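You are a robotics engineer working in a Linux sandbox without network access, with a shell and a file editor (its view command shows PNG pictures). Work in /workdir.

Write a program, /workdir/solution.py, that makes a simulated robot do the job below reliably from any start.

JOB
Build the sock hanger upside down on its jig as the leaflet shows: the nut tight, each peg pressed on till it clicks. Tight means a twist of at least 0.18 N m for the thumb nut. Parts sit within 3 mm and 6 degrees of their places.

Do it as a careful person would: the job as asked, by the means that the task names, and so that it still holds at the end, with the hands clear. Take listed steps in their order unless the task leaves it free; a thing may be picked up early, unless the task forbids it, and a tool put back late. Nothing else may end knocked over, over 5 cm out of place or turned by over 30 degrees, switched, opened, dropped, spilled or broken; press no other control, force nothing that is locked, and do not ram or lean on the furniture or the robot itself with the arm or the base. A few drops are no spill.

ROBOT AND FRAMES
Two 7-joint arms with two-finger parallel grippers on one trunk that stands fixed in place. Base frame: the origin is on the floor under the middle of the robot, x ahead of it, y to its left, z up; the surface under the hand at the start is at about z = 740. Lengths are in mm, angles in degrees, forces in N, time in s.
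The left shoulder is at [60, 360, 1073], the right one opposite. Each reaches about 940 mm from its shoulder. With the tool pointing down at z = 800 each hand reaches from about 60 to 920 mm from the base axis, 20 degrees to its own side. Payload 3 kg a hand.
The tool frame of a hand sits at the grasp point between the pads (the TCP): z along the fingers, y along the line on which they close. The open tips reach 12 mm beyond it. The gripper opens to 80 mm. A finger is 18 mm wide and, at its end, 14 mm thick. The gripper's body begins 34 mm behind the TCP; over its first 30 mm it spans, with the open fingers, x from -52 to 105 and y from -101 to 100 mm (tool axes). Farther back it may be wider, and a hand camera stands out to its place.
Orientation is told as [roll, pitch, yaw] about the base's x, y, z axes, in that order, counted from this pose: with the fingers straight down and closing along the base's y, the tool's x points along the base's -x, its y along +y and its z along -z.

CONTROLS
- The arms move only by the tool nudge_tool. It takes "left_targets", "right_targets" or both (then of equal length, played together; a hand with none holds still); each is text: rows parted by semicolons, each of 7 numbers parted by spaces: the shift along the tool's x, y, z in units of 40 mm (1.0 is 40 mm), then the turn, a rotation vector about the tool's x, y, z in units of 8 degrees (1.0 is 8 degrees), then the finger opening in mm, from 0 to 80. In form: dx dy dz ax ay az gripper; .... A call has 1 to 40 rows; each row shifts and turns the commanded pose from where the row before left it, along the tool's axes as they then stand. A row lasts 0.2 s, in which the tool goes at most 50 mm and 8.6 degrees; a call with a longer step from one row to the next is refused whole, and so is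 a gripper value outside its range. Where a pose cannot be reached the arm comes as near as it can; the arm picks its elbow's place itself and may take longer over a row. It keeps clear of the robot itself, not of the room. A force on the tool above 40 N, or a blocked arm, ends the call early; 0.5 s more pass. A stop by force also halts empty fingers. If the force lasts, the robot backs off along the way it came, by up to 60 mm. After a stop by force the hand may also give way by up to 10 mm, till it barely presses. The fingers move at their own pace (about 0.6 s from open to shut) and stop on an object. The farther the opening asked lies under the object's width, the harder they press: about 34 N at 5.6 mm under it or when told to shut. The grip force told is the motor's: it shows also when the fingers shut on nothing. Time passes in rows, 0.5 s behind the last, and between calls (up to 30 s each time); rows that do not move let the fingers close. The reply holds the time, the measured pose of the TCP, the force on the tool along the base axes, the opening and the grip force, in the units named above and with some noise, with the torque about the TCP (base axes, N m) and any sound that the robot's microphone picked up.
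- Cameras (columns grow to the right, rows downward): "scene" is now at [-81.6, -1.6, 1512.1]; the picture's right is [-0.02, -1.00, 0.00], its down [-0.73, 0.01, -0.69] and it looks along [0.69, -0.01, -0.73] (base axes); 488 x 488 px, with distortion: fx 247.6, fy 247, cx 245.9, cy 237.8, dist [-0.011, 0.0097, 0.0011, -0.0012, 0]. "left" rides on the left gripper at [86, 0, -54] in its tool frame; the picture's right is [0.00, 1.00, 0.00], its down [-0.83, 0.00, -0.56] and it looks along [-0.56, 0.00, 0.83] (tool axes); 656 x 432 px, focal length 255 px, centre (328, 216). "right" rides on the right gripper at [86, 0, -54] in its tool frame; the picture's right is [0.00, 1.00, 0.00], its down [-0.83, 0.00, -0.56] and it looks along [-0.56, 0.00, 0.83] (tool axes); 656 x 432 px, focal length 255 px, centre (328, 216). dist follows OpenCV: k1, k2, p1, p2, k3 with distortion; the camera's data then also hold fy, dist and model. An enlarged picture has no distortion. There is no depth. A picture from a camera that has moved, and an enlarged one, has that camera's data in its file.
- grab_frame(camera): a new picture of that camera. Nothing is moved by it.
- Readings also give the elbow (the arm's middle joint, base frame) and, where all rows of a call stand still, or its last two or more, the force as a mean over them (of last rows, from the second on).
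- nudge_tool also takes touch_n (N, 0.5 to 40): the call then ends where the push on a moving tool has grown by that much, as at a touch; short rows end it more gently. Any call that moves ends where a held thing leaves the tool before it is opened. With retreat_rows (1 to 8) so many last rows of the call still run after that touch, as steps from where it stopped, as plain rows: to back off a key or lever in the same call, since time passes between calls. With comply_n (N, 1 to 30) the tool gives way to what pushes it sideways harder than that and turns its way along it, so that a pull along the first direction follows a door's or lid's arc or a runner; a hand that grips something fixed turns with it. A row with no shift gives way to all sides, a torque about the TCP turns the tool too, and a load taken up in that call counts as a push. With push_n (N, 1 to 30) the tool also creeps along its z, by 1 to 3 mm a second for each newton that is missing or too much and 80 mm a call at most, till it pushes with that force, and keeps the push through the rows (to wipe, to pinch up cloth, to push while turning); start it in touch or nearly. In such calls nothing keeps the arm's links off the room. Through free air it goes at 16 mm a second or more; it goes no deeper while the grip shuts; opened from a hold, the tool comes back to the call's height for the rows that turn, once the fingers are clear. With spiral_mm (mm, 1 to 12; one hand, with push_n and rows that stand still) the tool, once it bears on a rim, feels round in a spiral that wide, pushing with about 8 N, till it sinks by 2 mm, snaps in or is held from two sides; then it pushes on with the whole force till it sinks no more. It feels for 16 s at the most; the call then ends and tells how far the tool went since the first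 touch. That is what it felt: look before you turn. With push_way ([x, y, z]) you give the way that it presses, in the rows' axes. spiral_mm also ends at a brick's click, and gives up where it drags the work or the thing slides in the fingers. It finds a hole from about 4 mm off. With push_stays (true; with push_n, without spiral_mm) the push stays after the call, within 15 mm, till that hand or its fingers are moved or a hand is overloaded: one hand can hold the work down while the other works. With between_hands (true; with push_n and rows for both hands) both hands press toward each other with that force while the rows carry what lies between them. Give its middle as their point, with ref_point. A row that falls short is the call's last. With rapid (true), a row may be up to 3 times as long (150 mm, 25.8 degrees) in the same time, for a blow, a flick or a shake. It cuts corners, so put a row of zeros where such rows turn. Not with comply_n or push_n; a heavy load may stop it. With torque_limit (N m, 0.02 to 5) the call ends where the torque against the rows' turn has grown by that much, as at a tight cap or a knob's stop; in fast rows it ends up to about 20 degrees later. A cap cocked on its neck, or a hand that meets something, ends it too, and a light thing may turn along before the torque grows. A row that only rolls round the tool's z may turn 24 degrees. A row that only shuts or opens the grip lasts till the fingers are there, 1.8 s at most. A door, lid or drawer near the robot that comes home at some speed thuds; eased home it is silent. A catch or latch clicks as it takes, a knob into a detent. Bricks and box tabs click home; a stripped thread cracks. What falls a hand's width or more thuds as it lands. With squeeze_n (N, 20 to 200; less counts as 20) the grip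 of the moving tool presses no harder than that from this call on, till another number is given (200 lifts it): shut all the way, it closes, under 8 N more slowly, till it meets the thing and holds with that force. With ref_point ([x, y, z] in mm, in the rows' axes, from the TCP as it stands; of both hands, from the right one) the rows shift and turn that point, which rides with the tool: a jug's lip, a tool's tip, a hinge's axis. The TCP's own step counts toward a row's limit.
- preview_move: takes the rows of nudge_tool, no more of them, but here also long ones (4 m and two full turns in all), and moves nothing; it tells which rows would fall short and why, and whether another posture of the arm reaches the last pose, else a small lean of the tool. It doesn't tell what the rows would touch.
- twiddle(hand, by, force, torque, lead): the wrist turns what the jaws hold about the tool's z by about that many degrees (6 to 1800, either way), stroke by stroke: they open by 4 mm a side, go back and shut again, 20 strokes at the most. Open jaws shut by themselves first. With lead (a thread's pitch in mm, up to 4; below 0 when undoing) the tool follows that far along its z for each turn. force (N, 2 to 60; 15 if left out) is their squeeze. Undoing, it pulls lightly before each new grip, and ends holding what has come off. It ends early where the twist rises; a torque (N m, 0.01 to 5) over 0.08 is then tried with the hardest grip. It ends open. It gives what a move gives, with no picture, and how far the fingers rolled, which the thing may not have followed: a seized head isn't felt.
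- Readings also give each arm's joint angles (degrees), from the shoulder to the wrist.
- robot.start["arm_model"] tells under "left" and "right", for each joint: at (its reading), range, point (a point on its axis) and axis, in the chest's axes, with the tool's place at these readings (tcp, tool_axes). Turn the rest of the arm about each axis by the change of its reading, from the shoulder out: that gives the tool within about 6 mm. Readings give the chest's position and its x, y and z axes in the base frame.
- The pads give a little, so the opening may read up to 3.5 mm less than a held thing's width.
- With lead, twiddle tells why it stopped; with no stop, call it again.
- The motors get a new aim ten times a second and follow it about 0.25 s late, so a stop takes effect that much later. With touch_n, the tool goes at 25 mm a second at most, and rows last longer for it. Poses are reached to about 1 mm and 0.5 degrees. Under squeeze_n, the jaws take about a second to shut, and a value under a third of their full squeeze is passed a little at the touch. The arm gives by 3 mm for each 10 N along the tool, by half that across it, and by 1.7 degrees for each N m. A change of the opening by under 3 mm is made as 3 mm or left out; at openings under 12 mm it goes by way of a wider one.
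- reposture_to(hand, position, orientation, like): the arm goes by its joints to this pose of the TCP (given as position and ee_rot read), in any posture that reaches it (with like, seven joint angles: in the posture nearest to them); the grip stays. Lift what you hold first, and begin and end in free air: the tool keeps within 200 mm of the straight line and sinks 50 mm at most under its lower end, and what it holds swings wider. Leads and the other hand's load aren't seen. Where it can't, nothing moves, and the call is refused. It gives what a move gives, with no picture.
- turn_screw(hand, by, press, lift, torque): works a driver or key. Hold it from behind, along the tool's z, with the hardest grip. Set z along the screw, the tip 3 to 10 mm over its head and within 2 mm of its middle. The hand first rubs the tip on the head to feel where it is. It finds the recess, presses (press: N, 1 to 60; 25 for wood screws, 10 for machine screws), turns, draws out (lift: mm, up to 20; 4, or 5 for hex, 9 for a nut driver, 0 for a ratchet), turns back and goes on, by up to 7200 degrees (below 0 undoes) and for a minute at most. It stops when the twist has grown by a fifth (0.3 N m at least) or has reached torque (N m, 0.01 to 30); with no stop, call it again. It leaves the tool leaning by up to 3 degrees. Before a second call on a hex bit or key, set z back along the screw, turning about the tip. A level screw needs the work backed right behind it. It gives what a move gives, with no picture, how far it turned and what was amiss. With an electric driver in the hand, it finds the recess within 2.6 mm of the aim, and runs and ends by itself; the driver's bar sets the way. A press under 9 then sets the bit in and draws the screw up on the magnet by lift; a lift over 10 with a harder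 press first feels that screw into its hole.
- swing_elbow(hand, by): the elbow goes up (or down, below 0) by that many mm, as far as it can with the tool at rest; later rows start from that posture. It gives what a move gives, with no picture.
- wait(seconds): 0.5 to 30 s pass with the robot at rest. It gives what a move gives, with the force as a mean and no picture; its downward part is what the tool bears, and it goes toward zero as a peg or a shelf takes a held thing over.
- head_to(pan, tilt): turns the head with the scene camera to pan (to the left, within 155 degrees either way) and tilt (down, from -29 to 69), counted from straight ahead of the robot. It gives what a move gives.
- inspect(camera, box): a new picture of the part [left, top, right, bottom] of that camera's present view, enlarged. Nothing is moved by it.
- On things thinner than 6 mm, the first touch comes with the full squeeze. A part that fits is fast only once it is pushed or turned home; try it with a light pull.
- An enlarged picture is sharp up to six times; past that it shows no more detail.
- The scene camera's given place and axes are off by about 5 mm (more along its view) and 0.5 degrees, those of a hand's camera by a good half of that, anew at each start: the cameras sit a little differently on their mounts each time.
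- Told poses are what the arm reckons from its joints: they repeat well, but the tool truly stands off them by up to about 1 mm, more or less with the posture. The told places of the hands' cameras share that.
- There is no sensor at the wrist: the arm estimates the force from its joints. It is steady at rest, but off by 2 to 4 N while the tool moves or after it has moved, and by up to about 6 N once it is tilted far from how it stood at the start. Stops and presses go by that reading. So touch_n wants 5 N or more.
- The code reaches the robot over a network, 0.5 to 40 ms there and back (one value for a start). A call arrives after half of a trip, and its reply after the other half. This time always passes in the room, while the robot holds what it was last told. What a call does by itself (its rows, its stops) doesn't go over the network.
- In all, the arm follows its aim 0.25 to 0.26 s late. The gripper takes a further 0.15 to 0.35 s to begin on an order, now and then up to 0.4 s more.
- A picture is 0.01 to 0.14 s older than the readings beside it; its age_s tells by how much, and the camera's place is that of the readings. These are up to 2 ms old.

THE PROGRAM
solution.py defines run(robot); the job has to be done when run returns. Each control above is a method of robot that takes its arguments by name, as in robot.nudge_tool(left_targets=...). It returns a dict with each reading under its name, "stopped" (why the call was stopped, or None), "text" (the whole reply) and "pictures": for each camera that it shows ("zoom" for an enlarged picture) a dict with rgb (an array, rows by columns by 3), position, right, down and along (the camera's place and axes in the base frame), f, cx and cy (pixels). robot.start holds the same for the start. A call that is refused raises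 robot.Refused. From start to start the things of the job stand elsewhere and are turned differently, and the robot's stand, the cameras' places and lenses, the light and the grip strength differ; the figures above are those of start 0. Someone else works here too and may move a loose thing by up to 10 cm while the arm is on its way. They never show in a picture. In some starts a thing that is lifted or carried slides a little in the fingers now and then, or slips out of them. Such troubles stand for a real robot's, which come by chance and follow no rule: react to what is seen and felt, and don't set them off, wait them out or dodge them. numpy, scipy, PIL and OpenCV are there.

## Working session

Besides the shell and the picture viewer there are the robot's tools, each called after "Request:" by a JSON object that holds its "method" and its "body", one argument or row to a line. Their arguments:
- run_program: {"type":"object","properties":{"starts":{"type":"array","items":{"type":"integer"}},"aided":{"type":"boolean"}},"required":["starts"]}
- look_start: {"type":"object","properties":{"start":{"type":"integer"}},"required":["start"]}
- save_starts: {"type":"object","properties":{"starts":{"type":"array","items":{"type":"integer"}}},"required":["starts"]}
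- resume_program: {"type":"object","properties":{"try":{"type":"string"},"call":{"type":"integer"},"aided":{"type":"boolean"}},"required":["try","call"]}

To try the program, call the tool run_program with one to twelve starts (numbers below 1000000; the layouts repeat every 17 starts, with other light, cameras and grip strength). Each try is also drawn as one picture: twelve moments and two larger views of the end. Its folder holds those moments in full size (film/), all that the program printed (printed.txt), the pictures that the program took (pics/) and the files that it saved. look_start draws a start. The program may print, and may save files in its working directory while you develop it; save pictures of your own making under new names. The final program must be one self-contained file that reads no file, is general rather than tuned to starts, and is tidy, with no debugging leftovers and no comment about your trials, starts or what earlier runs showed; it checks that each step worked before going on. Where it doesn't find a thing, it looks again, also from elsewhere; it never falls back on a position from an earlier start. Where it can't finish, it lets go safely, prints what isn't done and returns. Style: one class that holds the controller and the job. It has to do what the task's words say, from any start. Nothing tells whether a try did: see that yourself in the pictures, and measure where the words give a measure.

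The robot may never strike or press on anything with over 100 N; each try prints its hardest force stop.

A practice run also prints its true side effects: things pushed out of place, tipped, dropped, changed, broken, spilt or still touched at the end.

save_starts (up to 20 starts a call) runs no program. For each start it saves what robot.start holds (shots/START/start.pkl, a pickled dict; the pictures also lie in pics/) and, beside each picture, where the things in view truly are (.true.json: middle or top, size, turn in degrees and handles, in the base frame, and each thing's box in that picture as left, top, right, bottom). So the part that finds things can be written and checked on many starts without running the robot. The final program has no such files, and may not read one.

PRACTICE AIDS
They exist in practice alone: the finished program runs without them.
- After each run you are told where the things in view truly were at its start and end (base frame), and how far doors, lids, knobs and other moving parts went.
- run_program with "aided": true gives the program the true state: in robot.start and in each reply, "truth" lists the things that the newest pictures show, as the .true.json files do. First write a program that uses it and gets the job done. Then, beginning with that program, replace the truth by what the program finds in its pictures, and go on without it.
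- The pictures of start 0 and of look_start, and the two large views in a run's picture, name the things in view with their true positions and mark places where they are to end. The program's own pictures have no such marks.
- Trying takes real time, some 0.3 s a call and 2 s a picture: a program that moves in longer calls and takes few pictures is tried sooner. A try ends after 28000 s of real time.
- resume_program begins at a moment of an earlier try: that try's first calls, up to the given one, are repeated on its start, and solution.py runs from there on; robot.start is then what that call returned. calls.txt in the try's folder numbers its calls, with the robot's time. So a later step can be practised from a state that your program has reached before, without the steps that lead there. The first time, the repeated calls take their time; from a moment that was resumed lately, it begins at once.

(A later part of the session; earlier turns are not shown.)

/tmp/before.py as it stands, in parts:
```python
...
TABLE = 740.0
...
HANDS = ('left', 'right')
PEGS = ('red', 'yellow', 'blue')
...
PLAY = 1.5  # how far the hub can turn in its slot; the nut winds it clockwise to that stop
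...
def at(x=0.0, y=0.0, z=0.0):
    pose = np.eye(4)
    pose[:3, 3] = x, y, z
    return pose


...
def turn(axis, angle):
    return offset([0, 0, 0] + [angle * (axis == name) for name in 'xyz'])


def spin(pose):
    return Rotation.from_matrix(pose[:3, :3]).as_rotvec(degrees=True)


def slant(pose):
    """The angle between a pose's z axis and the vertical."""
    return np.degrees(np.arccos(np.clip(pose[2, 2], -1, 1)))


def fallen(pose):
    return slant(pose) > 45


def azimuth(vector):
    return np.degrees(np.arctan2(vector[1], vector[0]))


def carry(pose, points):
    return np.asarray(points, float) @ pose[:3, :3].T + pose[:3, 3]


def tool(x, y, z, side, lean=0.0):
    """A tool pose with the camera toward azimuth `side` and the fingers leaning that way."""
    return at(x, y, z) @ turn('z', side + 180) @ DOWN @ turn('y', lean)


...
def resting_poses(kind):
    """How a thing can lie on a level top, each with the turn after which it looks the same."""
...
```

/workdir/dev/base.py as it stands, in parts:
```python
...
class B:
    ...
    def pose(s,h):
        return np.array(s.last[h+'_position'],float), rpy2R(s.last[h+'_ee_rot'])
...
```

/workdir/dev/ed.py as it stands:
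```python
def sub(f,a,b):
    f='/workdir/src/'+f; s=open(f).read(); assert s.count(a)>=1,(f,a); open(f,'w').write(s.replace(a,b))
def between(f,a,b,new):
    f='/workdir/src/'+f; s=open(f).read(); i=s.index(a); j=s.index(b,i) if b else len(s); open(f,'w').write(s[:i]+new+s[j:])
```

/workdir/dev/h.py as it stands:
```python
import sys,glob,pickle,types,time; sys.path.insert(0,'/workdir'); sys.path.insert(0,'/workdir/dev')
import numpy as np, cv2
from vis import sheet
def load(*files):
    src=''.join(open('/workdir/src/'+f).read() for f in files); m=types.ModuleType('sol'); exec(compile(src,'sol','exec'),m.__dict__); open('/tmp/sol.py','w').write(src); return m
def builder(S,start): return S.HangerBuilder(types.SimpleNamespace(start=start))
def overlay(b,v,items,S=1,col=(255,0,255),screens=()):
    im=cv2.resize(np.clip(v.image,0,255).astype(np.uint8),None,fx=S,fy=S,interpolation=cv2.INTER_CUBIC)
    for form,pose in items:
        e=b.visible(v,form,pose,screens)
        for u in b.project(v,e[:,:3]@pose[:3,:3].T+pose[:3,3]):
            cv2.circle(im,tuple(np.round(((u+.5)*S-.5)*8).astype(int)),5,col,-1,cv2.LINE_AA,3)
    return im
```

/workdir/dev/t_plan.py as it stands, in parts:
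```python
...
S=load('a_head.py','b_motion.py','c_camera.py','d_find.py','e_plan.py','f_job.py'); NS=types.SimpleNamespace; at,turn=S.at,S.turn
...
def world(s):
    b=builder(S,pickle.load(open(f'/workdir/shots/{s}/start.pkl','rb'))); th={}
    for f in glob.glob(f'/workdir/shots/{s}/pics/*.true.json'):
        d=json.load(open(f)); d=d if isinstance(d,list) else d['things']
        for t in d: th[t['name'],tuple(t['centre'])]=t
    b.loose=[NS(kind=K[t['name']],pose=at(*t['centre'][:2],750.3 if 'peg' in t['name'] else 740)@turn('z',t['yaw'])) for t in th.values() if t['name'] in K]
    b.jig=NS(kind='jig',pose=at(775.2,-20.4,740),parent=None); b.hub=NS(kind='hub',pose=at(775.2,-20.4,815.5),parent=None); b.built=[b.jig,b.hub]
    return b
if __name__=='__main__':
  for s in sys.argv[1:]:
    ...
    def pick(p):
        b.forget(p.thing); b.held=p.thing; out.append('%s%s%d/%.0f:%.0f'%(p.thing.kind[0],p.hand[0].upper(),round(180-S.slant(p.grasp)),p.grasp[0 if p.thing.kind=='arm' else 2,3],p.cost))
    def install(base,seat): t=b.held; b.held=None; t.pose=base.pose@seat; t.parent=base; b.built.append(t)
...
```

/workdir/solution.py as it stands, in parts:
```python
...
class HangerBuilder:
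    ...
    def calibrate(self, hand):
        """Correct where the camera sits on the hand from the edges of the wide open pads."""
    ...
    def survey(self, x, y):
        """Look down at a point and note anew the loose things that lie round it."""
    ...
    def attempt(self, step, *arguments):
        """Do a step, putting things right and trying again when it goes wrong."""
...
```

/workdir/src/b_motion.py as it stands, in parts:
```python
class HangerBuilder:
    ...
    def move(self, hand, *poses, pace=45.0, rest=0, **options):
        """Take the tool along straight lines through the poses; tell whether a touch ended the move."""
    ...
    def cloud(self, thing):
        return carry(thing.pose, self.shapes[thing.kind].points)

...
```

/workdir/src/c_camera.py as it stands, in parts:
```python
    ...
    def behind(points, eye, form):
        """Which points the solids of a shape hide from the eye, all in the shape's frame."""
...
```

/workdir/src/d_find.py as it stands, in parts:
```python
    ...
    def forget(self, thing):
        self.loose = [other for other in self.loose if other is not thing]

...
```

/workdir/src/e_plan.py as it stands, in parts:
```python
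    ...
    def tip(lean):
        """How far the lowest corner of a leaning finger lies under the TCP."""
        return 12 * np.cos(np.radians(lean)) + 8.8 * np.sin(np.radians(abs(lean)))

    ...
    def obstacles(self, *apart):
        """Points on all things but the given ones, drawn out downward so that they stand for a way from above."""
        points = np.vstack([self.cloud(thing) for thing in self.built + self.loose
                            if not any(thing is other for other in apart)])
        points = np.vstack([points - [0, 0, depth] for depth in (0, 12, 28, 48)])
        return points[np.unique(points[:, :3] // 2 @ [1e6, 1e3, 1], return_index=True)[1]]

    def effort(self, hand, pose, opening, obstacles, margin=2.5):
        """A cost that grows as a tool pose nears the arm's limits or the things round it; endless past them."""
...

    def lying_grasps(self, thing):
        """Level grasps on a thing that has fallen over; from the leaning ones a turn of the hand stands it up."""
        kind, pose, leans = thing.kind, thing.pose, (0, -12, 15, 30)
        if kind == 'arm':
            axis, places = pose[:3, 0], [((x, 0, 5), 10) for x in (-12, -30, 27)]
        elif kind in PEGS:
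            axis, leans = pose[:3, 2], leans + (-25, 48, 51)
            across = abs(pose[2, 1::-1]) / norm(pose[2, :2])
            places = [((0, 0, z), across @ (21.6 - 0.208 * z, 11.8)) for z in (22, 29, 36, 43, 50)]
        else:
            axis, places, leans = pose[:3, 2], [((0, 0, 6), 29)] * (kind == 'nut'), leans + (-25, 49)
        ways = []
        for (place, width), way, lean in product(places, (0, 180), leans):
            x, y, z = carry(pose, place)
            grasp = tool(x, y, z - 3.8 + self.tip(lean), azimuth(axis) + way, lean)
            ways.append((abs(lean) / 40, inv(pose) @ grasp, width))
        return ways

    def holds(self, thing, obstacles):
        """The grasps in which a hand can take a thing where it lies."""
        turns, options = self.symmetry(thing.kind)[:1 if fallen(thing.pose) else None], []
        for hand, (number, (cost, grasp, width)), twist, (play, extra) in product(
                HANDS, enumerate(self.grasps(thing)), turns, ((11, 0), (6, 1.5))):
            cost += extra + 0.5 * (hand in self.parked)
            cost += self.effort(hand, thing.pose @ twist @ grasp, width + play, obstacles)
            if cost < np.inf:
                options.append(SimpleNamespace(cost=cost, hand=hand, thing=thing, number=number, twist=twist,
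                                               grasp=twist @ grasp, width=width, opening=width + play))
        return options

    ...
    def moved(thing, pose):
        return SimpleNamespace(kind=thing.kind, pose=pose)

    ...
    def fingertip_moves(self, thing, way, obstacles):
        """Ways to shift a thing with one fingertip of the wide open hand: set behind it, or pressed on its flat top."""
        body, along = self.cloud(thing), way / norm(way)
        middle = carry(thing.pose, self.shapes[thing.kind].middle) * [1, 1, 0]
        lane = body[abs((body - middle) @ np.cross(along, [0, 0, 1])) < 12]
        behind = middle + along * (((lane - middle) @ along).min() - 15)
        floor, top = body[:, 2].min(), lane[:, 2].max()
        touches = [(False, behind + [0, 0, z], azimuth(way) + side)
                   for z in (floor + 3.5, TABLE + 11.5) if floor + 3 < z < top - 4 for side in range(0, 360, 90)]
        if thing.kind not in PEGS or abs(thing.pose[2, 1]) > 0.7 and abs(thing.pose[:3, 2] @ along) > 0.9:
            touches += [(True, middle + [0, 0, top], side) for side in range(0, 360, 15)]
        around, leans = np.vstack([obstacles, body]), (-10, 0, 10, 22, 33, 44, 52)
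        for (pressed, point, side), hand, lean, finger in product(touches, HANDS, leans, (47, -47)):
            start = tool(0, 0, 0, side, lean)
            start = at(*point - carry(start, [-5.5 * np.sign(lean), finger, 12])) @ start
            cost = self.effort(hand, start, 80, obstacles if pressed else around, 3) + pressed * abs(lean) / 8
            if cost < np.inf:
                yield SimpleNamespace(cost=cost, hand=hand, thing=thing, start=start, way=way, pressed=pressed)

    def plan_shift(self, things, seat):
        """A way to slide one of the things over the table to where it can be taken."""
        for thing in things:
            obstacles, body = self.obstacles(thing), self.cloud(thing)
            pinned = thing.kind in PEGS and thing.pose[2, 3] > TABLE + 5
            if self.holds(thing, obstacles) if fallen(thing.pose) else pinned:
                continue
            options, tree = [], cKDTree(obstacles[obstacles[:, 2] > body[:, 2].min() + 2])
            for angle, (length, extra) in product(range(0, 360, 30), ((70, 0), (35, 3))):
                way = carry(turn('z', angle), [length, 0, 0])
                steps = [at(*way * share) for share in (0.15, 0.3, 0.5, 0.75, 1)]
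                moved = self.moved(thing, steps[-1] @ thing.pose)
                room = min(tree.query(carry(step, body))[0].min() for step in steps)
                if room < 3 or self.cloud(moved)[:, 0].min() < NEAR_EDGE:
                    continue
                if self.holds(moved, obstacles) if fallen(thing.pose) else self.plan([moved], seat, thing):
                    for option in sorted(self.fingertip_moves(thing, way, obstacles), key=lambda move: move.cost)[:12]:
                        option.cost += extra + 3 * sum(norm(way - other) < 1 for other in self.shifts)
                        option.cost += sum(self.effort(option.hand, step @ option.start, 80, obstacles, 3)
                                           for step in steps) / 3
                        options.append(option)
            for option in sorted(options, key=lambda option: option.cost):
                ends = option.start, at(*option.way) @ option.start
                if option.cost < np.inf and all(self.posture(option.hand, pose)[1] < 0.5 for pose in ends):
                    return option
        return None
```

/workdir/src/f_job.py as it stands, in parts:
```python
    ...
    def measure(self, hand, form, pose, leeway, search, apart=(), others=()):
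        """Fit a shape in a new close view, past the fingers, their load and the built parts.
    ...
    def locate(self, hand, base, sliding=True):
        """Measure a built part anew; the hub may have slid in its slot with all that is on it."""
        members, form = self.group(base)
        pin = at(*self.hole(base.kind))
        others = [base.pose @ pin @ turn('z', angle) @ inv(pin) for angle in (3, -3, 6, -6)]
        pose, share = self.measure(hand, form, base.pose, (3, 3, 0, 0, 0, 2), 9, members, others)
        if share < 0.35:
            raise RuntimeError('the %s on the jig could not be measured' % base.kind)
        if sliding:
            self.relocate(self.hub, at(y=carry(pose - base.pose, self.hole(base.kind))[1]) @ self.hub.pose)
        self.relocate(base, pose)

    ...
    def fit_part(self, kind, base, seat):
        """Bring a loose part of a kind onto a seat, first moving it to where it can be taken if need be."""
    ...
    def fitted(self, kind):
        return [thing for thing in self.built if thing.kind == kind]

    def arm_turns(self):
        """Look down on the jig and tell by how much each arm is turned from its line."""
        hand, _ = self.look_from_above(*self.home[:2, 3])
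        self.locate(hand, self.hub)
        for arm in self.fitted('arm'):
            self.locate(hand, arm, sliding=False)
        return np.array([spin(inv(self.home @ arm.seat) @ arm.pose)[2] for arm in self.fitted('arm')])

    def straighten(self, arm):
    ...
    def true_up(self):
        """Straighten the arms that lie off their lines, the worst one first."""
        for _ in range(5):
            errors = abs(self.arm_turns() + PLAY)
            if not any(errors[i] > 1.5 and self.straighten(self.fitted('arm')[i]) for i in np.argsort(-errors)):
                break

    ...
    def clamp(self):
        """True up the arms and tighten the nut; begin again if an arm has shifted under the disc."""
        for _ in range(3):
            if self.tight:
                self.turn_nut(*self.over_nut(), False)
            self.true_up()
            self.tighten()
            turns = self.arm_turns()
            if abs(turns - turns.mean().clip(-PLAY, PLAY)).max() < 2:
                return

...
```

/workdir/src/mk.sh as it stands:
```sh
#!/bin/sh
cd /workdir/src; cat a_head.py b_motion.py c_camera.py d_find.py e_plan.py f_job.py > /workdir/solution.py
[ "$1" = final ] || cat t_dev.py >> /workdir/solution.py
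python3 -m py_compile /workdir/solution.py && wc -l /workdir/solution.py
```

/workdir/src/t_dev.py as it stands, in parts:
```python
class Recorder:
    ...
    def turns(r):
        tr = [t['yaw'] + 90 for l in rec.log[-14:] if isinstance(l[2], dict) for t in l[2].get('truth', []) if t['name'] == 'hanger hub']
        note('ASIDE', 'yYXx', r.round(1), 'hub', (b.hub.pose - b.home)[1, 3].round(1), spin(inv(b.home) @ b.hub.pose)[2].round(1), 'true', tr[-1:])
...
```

View /tmp/two.png

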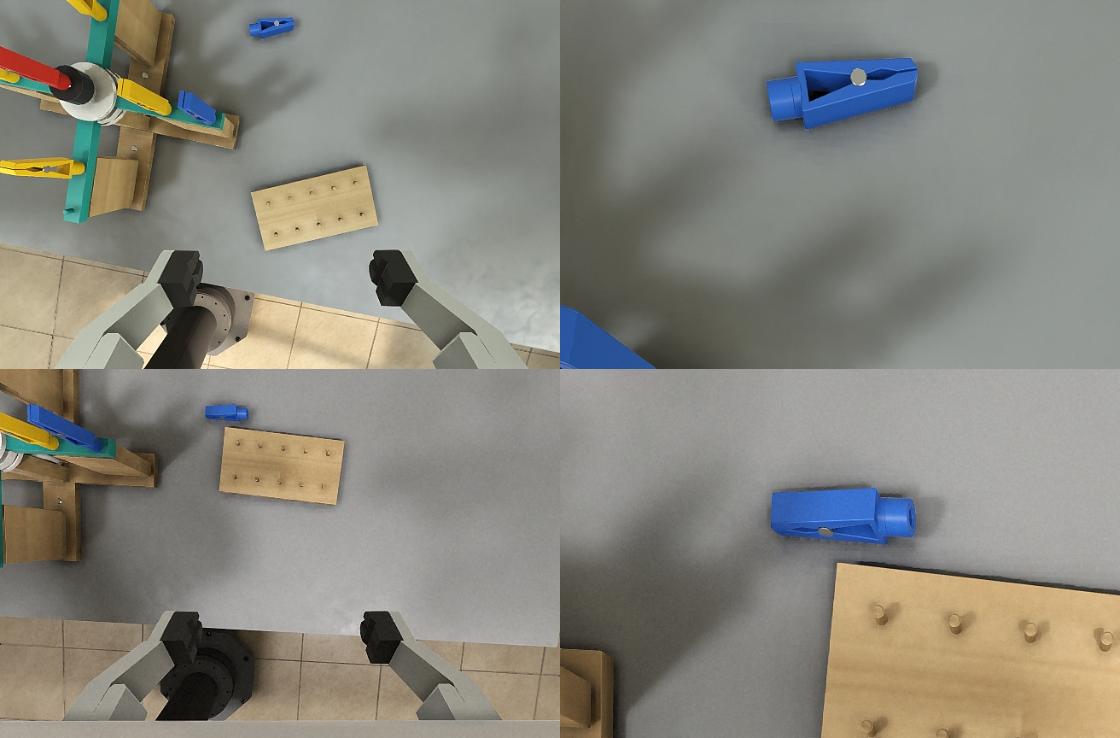

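```bash
cd /workdir/dev; cat > t_far.py <<'EOF'
"""planning for a peg that lies far out: the two failures, then random ones"""
from t_plan import *
def scene(s,k,board=None):
    b=world(s); hub=b.hub
    for a in (0,90,270,180): b.built.append(NS(kind='arm',pose=hub.pose@turn('z',a)@at(69),parent=hub))
    b.built+= [NS(kind='disc',pose=hub.pose@at(z=10),parent=hub),NS(kind='nut',pose=hub.pose@at(z=22),parent=hub),NS(kind='red',pose=hub.pose@at(z=36),parent=hub)]
    pegs=[t for t in b.loose if t.kind in S.PEGS]; c=np.mean([t.pose[:2,3] for t in pegs],0)
    board=NS(kind='board',pose=at(*(board or c),740)@turn('z',S.azimuth(pegs[0].pose[:2,0])))
    order=sorted(pegs,key=lambda t:S.PEGS.index(t.kind)); b.loose=[board]+order[k+1:]; me=order[k]
    for i in range(k-1):
        arm=b.built[2+i%4]; b.built.append(NS(kind='yellow',pose=arm.pose@at((5,49)[i//4],0,10),parent=arm))
    return b,me,board,b.built[2+(k-1)%4].pose@at((5,49)[(k-1)//4],0,10)
def lying(p,z,axis,edge):
    rest=S.resting_poses('red')[1+edge][0]
    return at(*p,z)@turn('z',axis-S.azimuth(rest[:2,2]))@rest@at(z=-28.7)
def solve(b,t,seat):
    b.loose.append(t); out=[]; t0=time.time()
    def pick(p): b.forget(p.thing); b.held=p.thing; out.append('%s%d>%d%s:%.0f'%(p.hand[0].upper(),round(180-S.slant(p.thing.pose@p.grasp)),round(180-S.slant(p.goal@p.grasp)),'E'*(p.width>40),p.cost))
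    def set_down(pl): t=b.held; b.held=None; t.pose=pl; b.loose.append(t); out.append('LAY' if S.fallen(pl) else 'STAND')
    def drag(p): p.thing.pose=at(*p.way)@p.thing.pose; out.append('%s%s%d/%.0f'%('DRAG' if p.pressed else 'RAKE',p.way[:2].round(),180-S.slant(p.start),p.cost))
    b.pick=pick; b.set_down=set_down; b.shift=drag; b.install=lambda *a:out.append('ok'); b.search=lambda k:[t]
    try: b.fit_part(t.kind,b.hub,S.inv(b.hub.pose)@seat)
    except RuntimeError as e: out.append('FAIL')
    return '%.0fs '%(time.time()-t0)+' '.join(out)
def case(seed,n):
    rng=np.random.default_rng([seed,n]); s=rng.integers(17); k=rng.integers(1,9); b,me,board,seat=scene(s,k)
    while True:
        p=me.pose[:2,3]+rng.random()**2*(seat[:2,3]-me.pose[:2,3])+rng.normal((15,0),50,2)
        on=(abs(S.carry(S.inv(board.pose),[*p,0]))[:2]<(80,42)).all(); axis=rng.random()*360; edge=int(rng.random()<0.25)
        t=NS(kind=me.kind,pose=lying(p,750 if on else 740,axis,edge))
        O=np.vstack([b.cloud(o) for o in b.built+b.loose if not(on and o is board)])
        if p[0]>590 and S.cKDTree(O).query(b.cloud(t))[0].min()>2 and not b.behind(b.cloud(t)-b.jig.pose[:3,3],np.array([0,0,5000.]),b.shapes['jig']).any() and (on or not b.behind(S.carry(S.inv(board.pose),b.cloud(t)),np.array([0,0,5000.]),b.shapes['board']).any()): break
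    return b,t,seat,'%d.%d s%d k%d %s ax%d%s%s'%(seed,n,s,k,p.round(),axis,' edge'*edge,' board'*int(on))
if __name__=='__main__':
    if sys.argv[1]=='two':
        for s,brd,p,axis,edge in ((2,(696,-275),(917,-170),-70,0),(5,(789,-322),(855,-244),88,1)):
            b,me,board,seat=scene(s,8,brd); t=NS(kind='blue',pose=lying(p,740,axis,edge))
            print(s,len(b.holds(t,b.obstacles(t))),'holds',solve(b,t,seat),flush=True)
    else:
        for n in (range(int(sys.argv[2])) if len(sys.argv)==3 else map(int,sys.argv[3:])):
            b,t,seat,name=case(int(sys.argv[1]),n); print(name,solve(b,t,seat),flush=True)
EOF
export OMP_NUM_THREADS=1; python3 t_far.py two; python3 - <<'EOF'
import pickle,re
for s in (34,):
    d=pickle.load(open('/workdir/runs/038_start%d/log.pkl'%s,'rb')); last=None; out=[]
    for i,(n,kw,r) in enumerate(d['log']):
        for t in (r.get('truth',[]) if isinstance(r,dict) else []):
            if t['name'].startswith('red') and (t['yaw'],t['centre'][2]>860)!=last: last=(t['yaw'],t['centre'][2]>860); out.append((i+1,t['yaw'],t['centre'][2]))
    print(out)
EOF
awk '/STEP red/{p=1} /STEP yellow/{p=0} p' ../runs/038_start34/trace.txt | sed 's/ q \[.*//' | tail -22 | cut -c1-120
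```

```text
2 0 holds 1s FAIL
[(1, -117.0, 779.0), (238, -117.0, 913.0), (239, -91.0, 912.0), (243, -97.0, 905.0), (288, -98.0, 881.0), (382, -99.0, 881.0), (412, -98.0, 881.0), (414, -99.0, 881.0), (440, -98.0, 881.0), (446, -99.0, 881.0), (485, -98.0, 881.0), (507, -97.0, 881.0), (508, -98.0, 881.0)]
[244]   move r 552.5 [774.0, -22.6, 921.0] [-0.1, -0.6, -0.3]   F [-1.6, 0.4, 0.0] w 11.5 
[245]   move r 553.8 [774.2, -21.5, 922.0] [0.1, 0.5, 0.7]   F [-1.5, 1.1, 1.3] w 11.5 
[246]   move r 555.1 [774.1, -21.7, 920.1] [-0.0, 0.3, -1.2]   F [-1.1, 1.4, 1.2] w 11.5 
[247]   move r 556.9 [774.5, -21.9, 914.7] [0.4, -0.2, 7.4] 6 STOP F [-2.2, 0.5, 1.7] w 11.5 
[247]  lower 5.9
[248]   move r 558.6 [773.9, -21.8, 914.1] [0.5, 0.6, 6.4] 30  F [-1.0, 0.0, 11.0] w 11.5 
[249]   move r 559.5 [773.9, -22.0, 913.8] [0.9, 0.6, 8.6] 30  F [-1.4, 0.5, 13.0] w 11.5 
[250]   move r 560.4 [773.6, -22.2, 913.1] [0.9, 0.6, 10.4] 30  F [-0.6, 0.3, 13.7] w 11.5 
[251]   move r 561.4 [773.6, -22.2, 912.9] [1.3, 0.8, 12.7] 30  F [-1.3, -0.1, 16.5] w 11.5 
[252]   move r 562.3 [773.6, -22.2, 912.1] [1.7, 0.9, 14.4] 30  F [-1.6, -0.3, 19.5] w 11.5 
[253]   move r 563.2 [773.2, -21.9, 908.0] [1.7, 1.4, 12.8] 30  F [0.3, 3.2, 17.3] w 11.5 snap
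[254]   move r 564.7 [773.3, -21.7, 908.1] [-0.8, 0.3, 0.1]   F [-0.4, 1.6, 1.0] w 11.5 
[254]  press True [-0.8, 0.3, -0.7]
[255]   move r 565.5 [773.3, -21.8, 908.1] [0.0, -0.1, 0.0]   F [-0.3, 1.7, 0.4] w 11.5 
[256]   move r 566.4 [773.4, -21.5, 908.5] [0.3, -1.3, 0.4] 10  F [0.6, -0.1, 1.3] w 11.5 
[257]   move r 567.5 [773.5, -20.6, 908.3]    F [-1.6, 0.6, 1.1] w 21.4 
[258]   move r 568.5 [772.9, -20.5, 918.9] [-0.6, 0.1, 0.6]   F [-1.7, 0.3, 0.8] w 21.4 
[259]   move r 569.4 [772.6, -20.7, 939.9] [-0.3, -0.2, -0.2]   F [-2.1, -0.4, -0.2] w 21.4 
[260]   move r 570.9 [761.7, 21.7, 940.3] [0.1, -0.1, 0.3]   F [-2.4, -0.1, 2.3] w 21.4 
[261]  measure [-0.1, 1.5, -0.0][0.0, 0.0, -0.0] 0.60
[261]  locate hub [774.2, -20.1, 816.0][0.0, 0.0, -7.4]
[262]  measure [-1.0, 0.2, -0.2][0.1, 1.4, -0.1] 0.97Traceback (most recent call last):
  File "/workdir/dev/t_far.py", line 38, in <module>
    print(s,len(b.holds(t,b.obstacles(t))),'holds',solve(b,t,seat),flush=True)
                                                   ~~~~~^^^^^^^^^^
  File "/workdir/dev/t_far.py", line 22, in solve
    try: b.fit_part(t.kind,b.hub,S.inv(b.hub.pose)@seat)
         ~~~~~~~~~~^^^^^^^^^^^^^^^^^^^^^^^^^^^^^^^^^^^^^
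  File "sol", line 1199, in fit_part
  File "/workdir/dev/t_far.py", line 18, in pick
    def pick(p): b.forget(p.thing); b.held=p.thing; out.append('%s%d>%d%s:%.0f'%(p.hand[0].upper(),round(180-S.slant(p.thing.pose@p.grasp)),round(180-S.slant(p.goal@p.grasp)),'E'*(p.width>40),p.cost))
                                                                                                                                                                               ~~~^^~~~~~~~~~~~
TypeError: can't multiply sequence by non-int of type 'numpy.bool'
```

```bash
cat > /tmp/e7.py <<'EOF'
import sys; sys.path.insert(0, '/workdir/dev')
from ed import *
E='e_plan.py'; F='f_job.py'
sub(F, '''        pose, share = self.measure(hand, form, base.pose, (3, 3, 0, 0, 0, 2), 9, members, others)
''', '''        covered = base is self.hub and self.fitted('disc')  # the round disc hides how the hub is turned
        leeway = 3, 3, 0, 0, 0, 0 if covered else 2
        pose, share = self.measure(hand, form, base.pose, leeway, 9, members, () if covered else others)
''')
sub(F, '''tell by how much each arm is turned from its line."""''', '''tell how far each arm is turned from its line; their mean turn is the hub's."""''')
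sub(F, '''        return np.array([spin(inv(self.home @ arm.seat) @ arm.pose)[2] for arm in self.fitted('arm')])
''', '''        turns = np.array([spin(inv(self.home @ arm.seat) @ arm.pose)[2] for arm in self.fitted('arm')])
        self.hub.pose = at(*(self.hub.pose - self.home)[:3, 3]) @ self.home @ turn('z', turns.mean().clip(-PLAY, PLAY))
        return turns
''')
sub(F, "errors[i] > 1.5 and", "errors[i] > 1.2 and")
sub(F, "            if abs(turns - turns.mean().clip(-PLAY, PLAY)).max() < 2:", "            if abs(turns - turns.mean().clip(-2, 2)).max() < 1.5:")
between(E, '    def lying_grasps(self, thing):', '    def holds(', '''    def lying_grasps(self, thing):
        """Level grasps on a thing that has fallen over; from the leaning ones a turn of the hand stands it up."""
        kind, pose, leans = thing.kind, thing.pose, (0, -12, 15, 30)
        if kind == 'arm':
            places = [((x, 0, 5), azimuth(pose[:3, 0]), 10) for x in (-12, -30, 27)]
        elif kind in PEGS:
            heading, leans = azimuth(pose[:3, 2]), leans + (-25, 40, 48, 51)
            across = abs(pose[2, 1::-1]) / norm(pose[2, :2])
            places = [((0, 0, z), heading, across @ (21.6 - 0.208 * z, 11.8)) for z in (22, 29, 36, 43, 50)]
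            places.append(((0, 0, 28.7), heading + 90, 57.4))  # from end to end
        else:
            places, leans = [((0, 0, 6), azimuth(pose[:3, 2]), 29)] * (kind == 'nut'), leans + (-25, 49)
        ways = []
        for (place, heading, width), way, lean in product(places, (0, 180), leans):
            x, y, z = carry(pose, place)
            grasp = tool(x, y, z - 3.8 + self.tip(lean), heading + way, lean)
            ways.append((abs(lean) / 40 + 2 * (width > 40), inv(pose) @ grasp, width))
        return ways

''')
EOF
python3 /tmp/e7.py; cd /workdir/dev; sed -i "s/'E'\*(p.width>40)/'E'*int(p.width>40)/" t_far.py; export OMP_NUM_THREADS=1; python3 t_far.py two; (timeout 500 python3 t_far.py 1 45 > /tmp/far1.txt &  timeout 500 python3 t_far.py 2 45 > /tmp/far2.txt; wait); cat /tmp/far1.txt /tmp/far2.txt | wc -l; grep -h FAIL /tmp/far?.txt; grep -hc "E:" /tmp/far?.txt; grep -hE "RAKE|DRAG" /tmp/far?.txt | grep -v FAIL | cut -c1-150
```

```text
2 0 holds 2s FAIL
5 8 holds 4s R12>12E:4 LAY R25>65:3 STAND R6>0:1 ok
90
1.14 s14 k5 [890. -93.] ax228 2s FAIL
1.43 s6 k3 [ 855. -144.] ax47 edge 11s R40>40:8 STAND R40>40:8 STAND R15>15:4 STAND R0>0:2 STAND FAIL
2.7 s11 k1 [814. -92.] ax97 5s FAIL
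2.17 s0 k6 [826.  60.] ax103 edge 6s FAIL
2.21 s3 k6 [838. -91.] ax39 1s FAIL
2.25 s12 k6 [826. -77.] ax32 2s FAIL
2.38 s7 k5 [1009. -246.] ax212 1s FAIL
2.41 s10 k5 [891. -87.] ax24 3s FAIL
2.42 s7 k2 [ 870. -116.] ax142 edge 5s FAIL
8
10
1.0 s8 k5 [ 901. -105.] ax112 6s DRAG[ -0. -70.]32/11 R30>30E:6 LAY R25>65:3 STAND R40>40:6 ok
1.8 s0 k5 [ 911. -131.] ax257 9s DRAG[ -0. -70.]32/9 R30>30E:9 LAY R25>65:3 STAND R40>40:8 ok
1.11 s15 k1 [ 652. -124.] ax224 33s DRAG[-30. -18.]0/5 L15>15E:6 LAY L25>65:2 STAND R19>19:7 ok
1.12 s14 k6 [ 908. -150.] ax10 edge 6s RAKE[ -0. -70.]32/4 R30>30:2 LAY R25>65:6 STAND R39>33:8 ok
1.16 s10 k2 [ 763. -209.] ax153 12s DRAG[-61.  35.]0/2 R51>39:5 STAND L33>33:4 ok
1.24 s0 k3 [ 792. -185.] ax178 14s DRAG[-70.   0.]21/6 L48>42:3 STAND R0>0:2 ok
1.30 s4 k7 [ 708. -272.] ax105 board 13s DRAG[-17.  30.]0/7 R15>15:4 LAY R25>65:2 STAND R0>0:1 ok
1.34 s4 k6 [ 842. -161.] ax113 14s DRAG[ -0. -70.]0/3 R15>15:4 LAY L25>65:2 STAND R40>40:7 ok
1.35 s3 k5 [ 791. -262.] ax258 board 15s DRAG[35. 61.]10/7 R0>0:4 LAY L25>65:3 STAND R40>40:6 ok
1.39 s14 k5 [ 851. -228.] ax191 8s DRAG[-70.   0.]10/7 R25>65:3 STAND R40>40:6 ok
1.40 s10 k6 [ 887. -204.] ax127 6s RAKE[ -0. -70.]21/4 R25>25E:8 LAY R48>42:4 STAND R33>33:6 ok
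2.3 s16 k3 [712. -84.] ax187 36s DRAG[-70.   0.]32/8 L25>65:2 STAND R43>43:5 ok
2.4 s14 k5 [ 844. -148.] ax35 14s R40>40:5 STAND DRAG[-61. -35.]44/10 R15>15E:8 LAY R48>42:3 STAND R40>40:6 ok
2.8 s8 k2 [667. -99.] ax268 50s L0>0:2 STAND RAKE[-61.  35.]32/7 R30>30:3 LAY L25>65:2 STAND L0>0:2 ok
2.9 s16 k5 [ 787. -280.] ax65 edge 23s R33>33:5 STAND RAKE[ -0. -70.]10/6 R15>15:6 LAY L25>65:2 STAND R34>40:6 ok
2.14 s14 k1 [ 897. -194.] ax314 11s R15>15:3 STAND DRAG[-61.  35.]32/13 R15>15:4 LAY R25>65:2 STAND R19>19:6 ok
2.15 s15 k2 [ 756. -218.] ax225 16s R33>33:5 STAND DRAG[30. 17.]32/12 R12>12E:5 LAY R25>65:2 STAND R15>15:7 ok
2.16 s0 k3 [ 871. -199.] ax40 8s RAKE[-35.   0.]21/9 R0>0E:8 LAY L48>42:3 STAND R0>0:2 ok
2.18 s5 k1 [ 807. -197.] ax13 20s DRAG[-70.   0.]10/5 R15>15E:5 LAY R51>39:4 STAND R19>19:6 ok
2.36 s2 k1 [ 769. -191.] ax303 27s RAKE[-61.  35.]10/6 R0>0E:5 LAY L25>65:5 STAND R19>19:7 ok
```

```bash
cd /workdir/dev; cat > /tmp/dbg2.py <<'EOF'
import sys; sys.path.insert(0,'/workdir/dev')
from t_far import *
def why(b,t):
    O=b.obstacles(t); body=b.cloud(t); tree=S.cKDTree(O[O[:,2]>body[:,2].min()+2])
    print(' holds without obstacles',len(b.holds(t,O[:1]+5000)))
    for angle in range(0,360,30):
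        u=S.carry(turn('z',angle),[1,0,0]); mv=list(b.fingertip_moves(t,70*u,O)); row=[]
        for L in (35,70,110,150):
            steps=[at(*L*u*s) for s in np.linspace(0.1,1,8)]
            room=min(tree.query(S.carry(s,body))[0].min() for s in steps)
            ok=sum(all(b.effort(m.hand,s@m.start,80,O,3)<np.inf for s in steps) for m in mv)
            row.append('-' if room<3 else '%d/%d'%(ok,len(b.holds(b.moved(t,steps[-1]@t.pose),O))))
        if mv: print('  ',angle,len(mv),row)
b,me,board,seat=scene(2,8,(696,-275)); t=NS(kind='blue',pose=lying((917,-170),740,-70,0)); print('3113'); why(b,t)
for sd,n in ((1,14),(2,41),(2,42),(2,21),(2,7)):
    b,t,seat,name=case(sd,n); print(name); why(b,t)
EOF
OMP_NUM_THREADS=1 python3 /tmp/dbg2.py
```

```text
3113
 holds without obstacles 4
   0 3 ['0/0', '0/0', '0/0', '0/0']
   90 3 ['0/0', '0/0', '-', '-']
   120 1 ['0/0', '0/0', '0/0', '-']
   270 1 ['1/0', '0/2', '0/2', '0/2']
   300 1 ['0/0', '0/0', '0/0', '0/0']
1.14 s14 k5 [890. -93.] ax228
 holds without obstacles 12
2.41 s10 k5 [891. -87.] ax24
 holds without obstacles 20
2.42 s7 k2 [ 870. -116.] ax142 edge
 holds without obstacles 42
   60 3 ['0/0', '-', '-', '-']
   90 2 ['2/0', '-', '-', '-']
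   150 1 ['0/0', '-', '-', '-']
   180 2 ['0/0', '-', '-', '-']
2.21 s3 k6 [838. -91.] ax39
 holds without obstacles 16
   90 2 ['-', '-', '-', '-']
2.7 s11 k1 [814. -92.] ax97
 holds without obstacles 70
```

```bash
cat > /tmp/e8.py <<'EOF'
import sys; sys.path.insert(0, '/workdir/dev')
from ed import *
E='e_plan.py'
between(E, "        touches = [(False, behind", "    def plan_shift", '''        touches = [(False, behind + [0, 0, z], azimuth(way) + side, 3 * (side % 90 > 0))
                   for z in (floor + 3.5, TABLE + 11.5) if floor + 3 < z < top - 4 for side in range(0, 360, 15)]
        if thing.kind not in PEGS or abs(thing.pose[2, 1]) > 0.7 and abs(thing.pose[:3, 2] @ along) > 0.9:
            touches += [(True, middle + [0, 0, top], side, 0) for side in range(0, 360, 15)]
        around, leans = np.vstack([obstacles, body]), (-10, 0, 10, 22, 28, 33, 38, 44, 52)
        for (pressed, point, side, cost), hand, lean, finger in product(touches, HANDS, leans, (47, -47)):
            start = tool(0, 0, 0, side, lean)
            start = at(*point - carry(start, [-5.5 * np.sign(lean), finger, 12])) @ start
            cost += self.effort(hand, start, 80, obstacles if pressed else around, 3) + pressed * abs(lean) / 8
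            if cost < np.inf:
                yield SimpleNamespace(cost=cost, hand=hand, thing=thing, start=start, way=way, pressed=pressed)

''')
sub(E, "((70, 0), (35, 3))):", "((70, 0), (35, 3), (110, 5))):")
sub(E, "key=lambda move: move.cost)[:12]:", "key=lambda move: move.cost)[:24]:")
EOF
python3 /tmp/e8.py; cd /workdir/dev; export OMP_NUM_THREADS=1; (python3 t_far.py two; python3 t_far.py 1 14 43 11 30 ) > /tmp/a.txt & python3 t_far.py 2 7 17 21 25 41 42 8; wait; cat /tmp/a.txt; sed -n '/def plan_shift/,$p' ../src/e_plan.py
```

```text
2.17 s0 k6 [826.  60.] ax103 edge 22s FAIL
2.21 s3 k6 [838. -91.] ax39 3s FAIL
2.25 s12 k6 [826. -77.] ax32 2s FAIL
2.41 s10 k5 [891. -87.] ax24 4s FAIL
2.42 s7 k2 [ 870. -116.] ax142 edge 15s RAKE[-35. -61.]21/9 R0>0:7 LAY L25>65:2 STAND L34>40:5 ok
2.8 s8 k2 [667. -99.] ax268 76s L0>0:2 STAND RAKE[-61.  35.]32/7 R30>30:3 LAY L25>65:2 STAND L0>0:2 ok
2 0 holds 5s DRAG[ -0. -70.]38/9 R30>30E:6 LAY R25>65:2 STAND R0>0:1 ok
5 8 holds 3s R12>12E:4 LAY R25>65:3 STAND R6>0:1 ok
1.43 s6 k3 [ 855. -144.] ax47 edge 14s R40>40:8 STAND R40>40:8 STAND R15>15:4 STAND R0>0:2 STAND FAIL
1.11 s15 k1 [ 652. -124.] ax224 45s DRAG[-30. -18.]0/5 L15>15E:6 LAY L25>65:2 STAND R19>19:7 ok
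1.30 s4 k7 [ 708. -272.] ax105 board 21s DRAG[-17.  30.]0/7 R15>15:4 LAY R25>65:2 STAND R0>0:1 ok
    def plan_shift(self, things, seat):
        """A way to slide one of the things over the table to where it can be taken."""
        for thing in things:
            obstacles, body = self.obstacles(thing), self.cloud(thing)
            pinned = thing.kind in PEGS and thing.pose[2, 3] > TABLE + 5
            if self.holds(thing, obstacles) if fallen(thing.pose) else pinned:
                continue
            options, tree = [], cKDTree(obstacles[obstacles[:, 2] > body[:, 2].min() + 2])
            for angle, (length, extra) in product(range(0, 360, 30), ((70, 0), (35, 3), (110, 5))):
                way = carry(turn('z', angle), [length, 0, 0])
                steps = [at(*way * share) for share in (0.15, 0.3, 0.5, 0.75, 1)]
                moved = self.moved(thing, steps[-1] @ thing.pose)
                room = min(tree.query(carry(step, body))[0].min() for step in steps)
                if room < 3 or self.cloud(moved)[:, 0].min() < NEAR_EDGE:
                    continue
                if self.holds(moved, obstacles) if fallen(thing.pose) else self.plan([moved], seat, thing):
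                    for option in sorted(self.fingertip_moves(thing, way, obstacles), key=lambda move: move.cost)[:24]:
                        option.cost += extra + 3 * sum(norm(way - other) < 1 for other in self.shifts)
                        option.cost += sum(self.effort(option.hand, step @ option.start, 80, obstacles, 3)
                                           for step in steps) / 3
                        options.append(option)
            for option in sorted(options, key=lambda option: option.cost):
                ends = option.start, at(*option.way) @ option.start
                if option.cost < np.inf and all(self.posture(option.hand, pose)[1] < 0.5 for pose in ends):
                    return option
        return None
```

Request:
{"method": "save_starts", "body": {
  "starts": [3113,5309]
}}

```text
shots/3113: start.pkl, pics/000_scene.true.json, pics/000_right.true.json, pics/000_left.true.json
shots/5309: start.pkl, pics/000_scene.true.json, pics/000_right.true.json, pics/000_left.true.json
```

```bash
cd /workdir/src; python3 - <<'EOF'
import pickle
for s in (3113,5309):
    pickle.dump(dict(start=pickle.load(open('/workdir/shots/%d/start.pkl'%s,'rb')),snaps={0:pickle.dumps({})}),open('/workdir/runs/041_start%d/log.pkl'%s,'wb'))
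EOF
cat > t_exp.py <<'EOF'

RESUME = ('041_start3113', 0)


def job(b, note):
    NS = SimpleNamespace; b.parked = set(HANDS); b.tight = True
    for h in HANDS: b.calibrate(h)
    b.jig = NS(kind='jig', pose=at(775.2, -20.4, 740), parent=None); hub = b.hub = NS(kind='hub', pose=at(775.2, -20.4, 816), parent=None, seat=np.eye(4))
    b.home = hub.pose.copy(); b.built = [b.jig, hub]
    def add(kind, base, seat): b.built.append(NS(kind=kind, pose=base.pose @ seat, parent=base, seat=seat)); return b.built[-1]
    arms = [add('arm', hub, turn('z', a) @ at(69)) for a in (0, 90, 270, 180)]
    add('disc', hub, at(z=10)); add('nut', hub, at(z=22)); add('red', hub, at(z=36) @ turn('z', 90))
    for a in arms: add('yellow', a, at(5, 0, 10))
    for a in arms[:3]: add('blue', a, at(49, 0, 10))
    b.survey(740, -250)
    try: b.attempt(b.fit_part, 'blue', arms[3], at(49, 0, 10))
    finally: b.attempt(b.withdraw)
EOF
./mk.sh; cat t_exp.py >> ../solution.py
```

```text
1480 /workdir/solution.py
```

Request:
{"method": "resume_program", "body": {
  "try": "041_start3113",
  "call": 544,
  "aided": true
}}

```text
start 3113: the program ran to its end; ended at 1092 s after 68 calls; force stops 0; side effects: none; picture: runs/043_start3113/film.png
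truly, at the start (base frame, mm): hanger arm middle [629.0, 241.0, 749.0], turned -95.0 degrees; hanger arm middle [688.0, 176.0, 749.0], turned -75.0 degrees; hanger arm middle [740.0, 248.0, 749.0], turned -85.0 degrees; hanger arm middle [828.0, 224.0, 749.0], turned -91.0 degrees; clamp disc middle [818.0, 332.0, 746.0], turned -99.0 degrees; yellow hanger peg middle [650.0, -230.0, 779.0], turned -65.0 degrees; blue hanger peg middle [716.0, -265.0, 779.0], turned -65.0 degrees; yellow hanger peg middle [689.0, -311.0, 779.0], turned -65.0 degrees; blue hanger peg middle [690.0, -211.0, 779.0], turned -65.0 degrees; yellow hanger peg middle [742.0, -319.0, 779.0], turned -65.0 degrees; blue hanger peg middle [663.0, -257.0, 779.0], turned -65.0 degrees; yellow hanger peg middle [703.0, -238.0, 779.0], turned -65.0 degrees; blue hanger peg middle [702.0, -338.0, 779.0], turned -65.0 degrees; thumb nut middle [841.0, 118.0, 746.0], turned -110.0 degrees; red hanger peg middle [676.0, -284.0, 779.0], turned -65.0 degrees; peg board middle [696.0, -274.0, 749.0], turned -65.0 degrees
truly, at the end (base frame, mm): hanger arm middle [775.0, -90.0, 825.0], turned -90.0 degrees; hanger arm middle [706.0, -20.0, 825.0], turned 180.0 degrees; hanger arm middle [844.0, -21.0, 825.0], turned 0.0 degrees; hanger arm middle [776.0, 48.0, 825.0], turned 90.0 degrees; clamp disc middle [775.0, -21.0, 832.0], turned -128.0 degrees; yellow hanger peg middle [776.0, 53.0, 855.0], turned 89.0 degrees; blue hanger peg middle [892.0, -21.0, 855.0], turned -180.0 degrees; yellow hanger peg middle [849.0, -21.0, 855.0], turned -179.0 degrees; blue hanger peg middle [775.0, -139.0, 855.0], turned 90.0 degrees; yellow hanger peg middle [775.0, -95.0, 855.0], turned 91.0 degrees; blue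 hanger peg middle [776.0, 97.0, 855.0], turned -90.0 degrees; yellow hanger peg middle [701.0, -20.0, 855.0], turned 0.0 degrees; blue hanger peg middle [929.0, -205.0, 746.0], turned 21.0 degrees; thumb nut middle [775.0, -21.0, 844.0], turned -62.0 degrees; red hanger peg middle [775.0, -21.0, 881.0], turned -90.0 degrees; peg board middle [696.0, -275.0, 749.0], turned -65.0 degrees
Trouble: no way was found to take the blue peg
Trouble: no way was found to take the blue peg
Trouble: no way was found to take the blue peg
Trouble: no way was found to take the blue peg
Trouble: no way was found to take the blue peg
Trouble: no way was found to take the blue peg
Trouble: no way was found to take the blue peg
Trouble: no way was found to take the blue peg
Traceback (most recent call last):
  File "solution.py", line 1477, in run
    try: job(b, note)
         ~~~^^^^^^^^^
  File "solution.py", line 1496, in job
    try: b.attempt(b.fit_part, 'blue', arms[3], at(49, 0, 10))
         ~~~~~~~~~^^^^^^^^^^^^^^^^^^^^^^^^^^^^^^^^^^^^^^^^^^^^
  File "solution.py", line 1469, in attempt
    return f(*a)
  File "solution.py", line 1241, in attempt
    raise RuntimeError(reason)
RuntimeError: no way was found to take the blue peg
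```

```bash
cd /workdir/runs; grep -E "PLAN|survey|SETDOWN|DRAG|!!|hold|press |picked" 042_start3113/trace.txt | cut -c1-150 | head -40
```

```text
grep: 042_start3113/trace.txt: No such file or directory
```

```bash
cd /workdir/runs; sed 's/ q \[.*//' 043_start3113/trace.txt | cut -c1-150 | sed -n '3,28p'
```

```text
[5]   move r 990.3 [693.5, -258.0, 955.6] [-0.1, -0.5, 0.6]   F [-0.9, -2.4, 1.2] w 79.8 
[6]   move r 991.4 [693.8, -258.2, 954.1] [0.2, -0.7, -0.9]   F [-0.5, -1.2, 0.8] w 79.8 
[8] survey 740 -250 ['board 696 -275 739 y114 s0 q0.98']
[8] STEP blue
[8] DRAG right True lean 38 [914.9, -217.8, 765.8][170.2, -0.0, 58.6] [ -0. -70.   0.] 9.4
[9]   move r 998.7 [914.7, -218.9, 943.7] [-0.2, -1.1, -0.5]   F [-0.9, -2.4, -0.4] w 79.8 
[10]   move r 1001.4 [914.5, -217.3, 796.3] [-0.4, 0.5, 0.5]   F [-0.4, -2.0, -0.2] w 79.8 
[11]   move r 1002.5 [914.9, -217.3, 779.8] [0.0, 0.5, -0.0]   F [-0.4, -1.8, -0.2] w 79.8 
[12]   move r 1003.8 [914.9, -217.8, 768.5] [0.0, 0.0, -0.3]   F [-0.6, -2.3, 0.8] w 79.8 
[13]   move r 1005.1 [915.6, -217.7, 767.6] [0.7, 0.1, 5.3] 6 STOP F [-0.9, -2.2, 0.7] w 79.8 
[13]  lower 3.8
[14]   move r 1010.4 [915.8, -287.3, 755.6] [0.2, 0.4, -12.0]   F [-3.4, 1.7, 6.9] w 79.2 
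[15]   move r 1011.7 [915.8, -287.8, 780.8] [0.0, -0.5, -4.8]   F [-0.7, -1.6, -0.6] w 79.8 
[16]   move r 1013.2 [915.2, -288.5, 944.7] [-0.6, -0.7, 0.4]   F [0.3, -2.4, -0.2] w 79.8 
[17]   move r 1014.7 [862.2, -189.6, 954.5] [-0.0, -1.0, -0.5]   F [1.2, -2.5, 0.3] w 79.8 
[18]   move r 1015.8 [863.2, -187.9, 955.7] [1.0, 0.7, 0.7]   F [1.1, -2.1, 0.8] w 79.8 
[20] survey 908 -179 ['blue 918 -178 746 y20 s90 q0.88']
[21]   move r 1020.5 [816.6, -198.4, 954.5] [-0.6, -0.7, -0.5]   F [0.8, -1.9, -0.2] w 79.8 
[22]   move r 1021.6 [817.7, -197.2, 955.7] [0.5, 0.5, 0.7]   F [0.1, -2.2, 0.3] w 79.8 
[24] survey 863 -188 ['blue 918 -178 746 y20 s90 q0.87']
[25]   move r 1027.2 [771.6, -206.8, 955.2] [-0.1, 0.3, 0.2]   F [1.0, -1.9, -0.4] w 79.8 
[26]   move r 1028.3 [771.5, -207.0, 954.9] [-0.2, 0.1, -0.1]   F [1.2, -1.6, -0.4] w 79.8 
[28] survey 818 -197 ['board 696 -275 739 y114 s0 q0.94', 'blue 919 -178 746 y20 s90 q0.87']
[29]   move r 1033.8 [725.1, -217.0, 954.1] [-0.5, -0.1, -0.9]   F [1.6, -2.3, 0.1] w 79.8 
[30]   move r 1034.9 [726.1, -216.8, 955.0] [0.5, 0.1, 0.0]   F [1.5, -2.5, -0.4] w 79.8 
[32] survey 772 -207 ['board 695 -275 739 y114 s0 q0.72', 'blue 919 -179 746 y20 s90 q0.85']
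```

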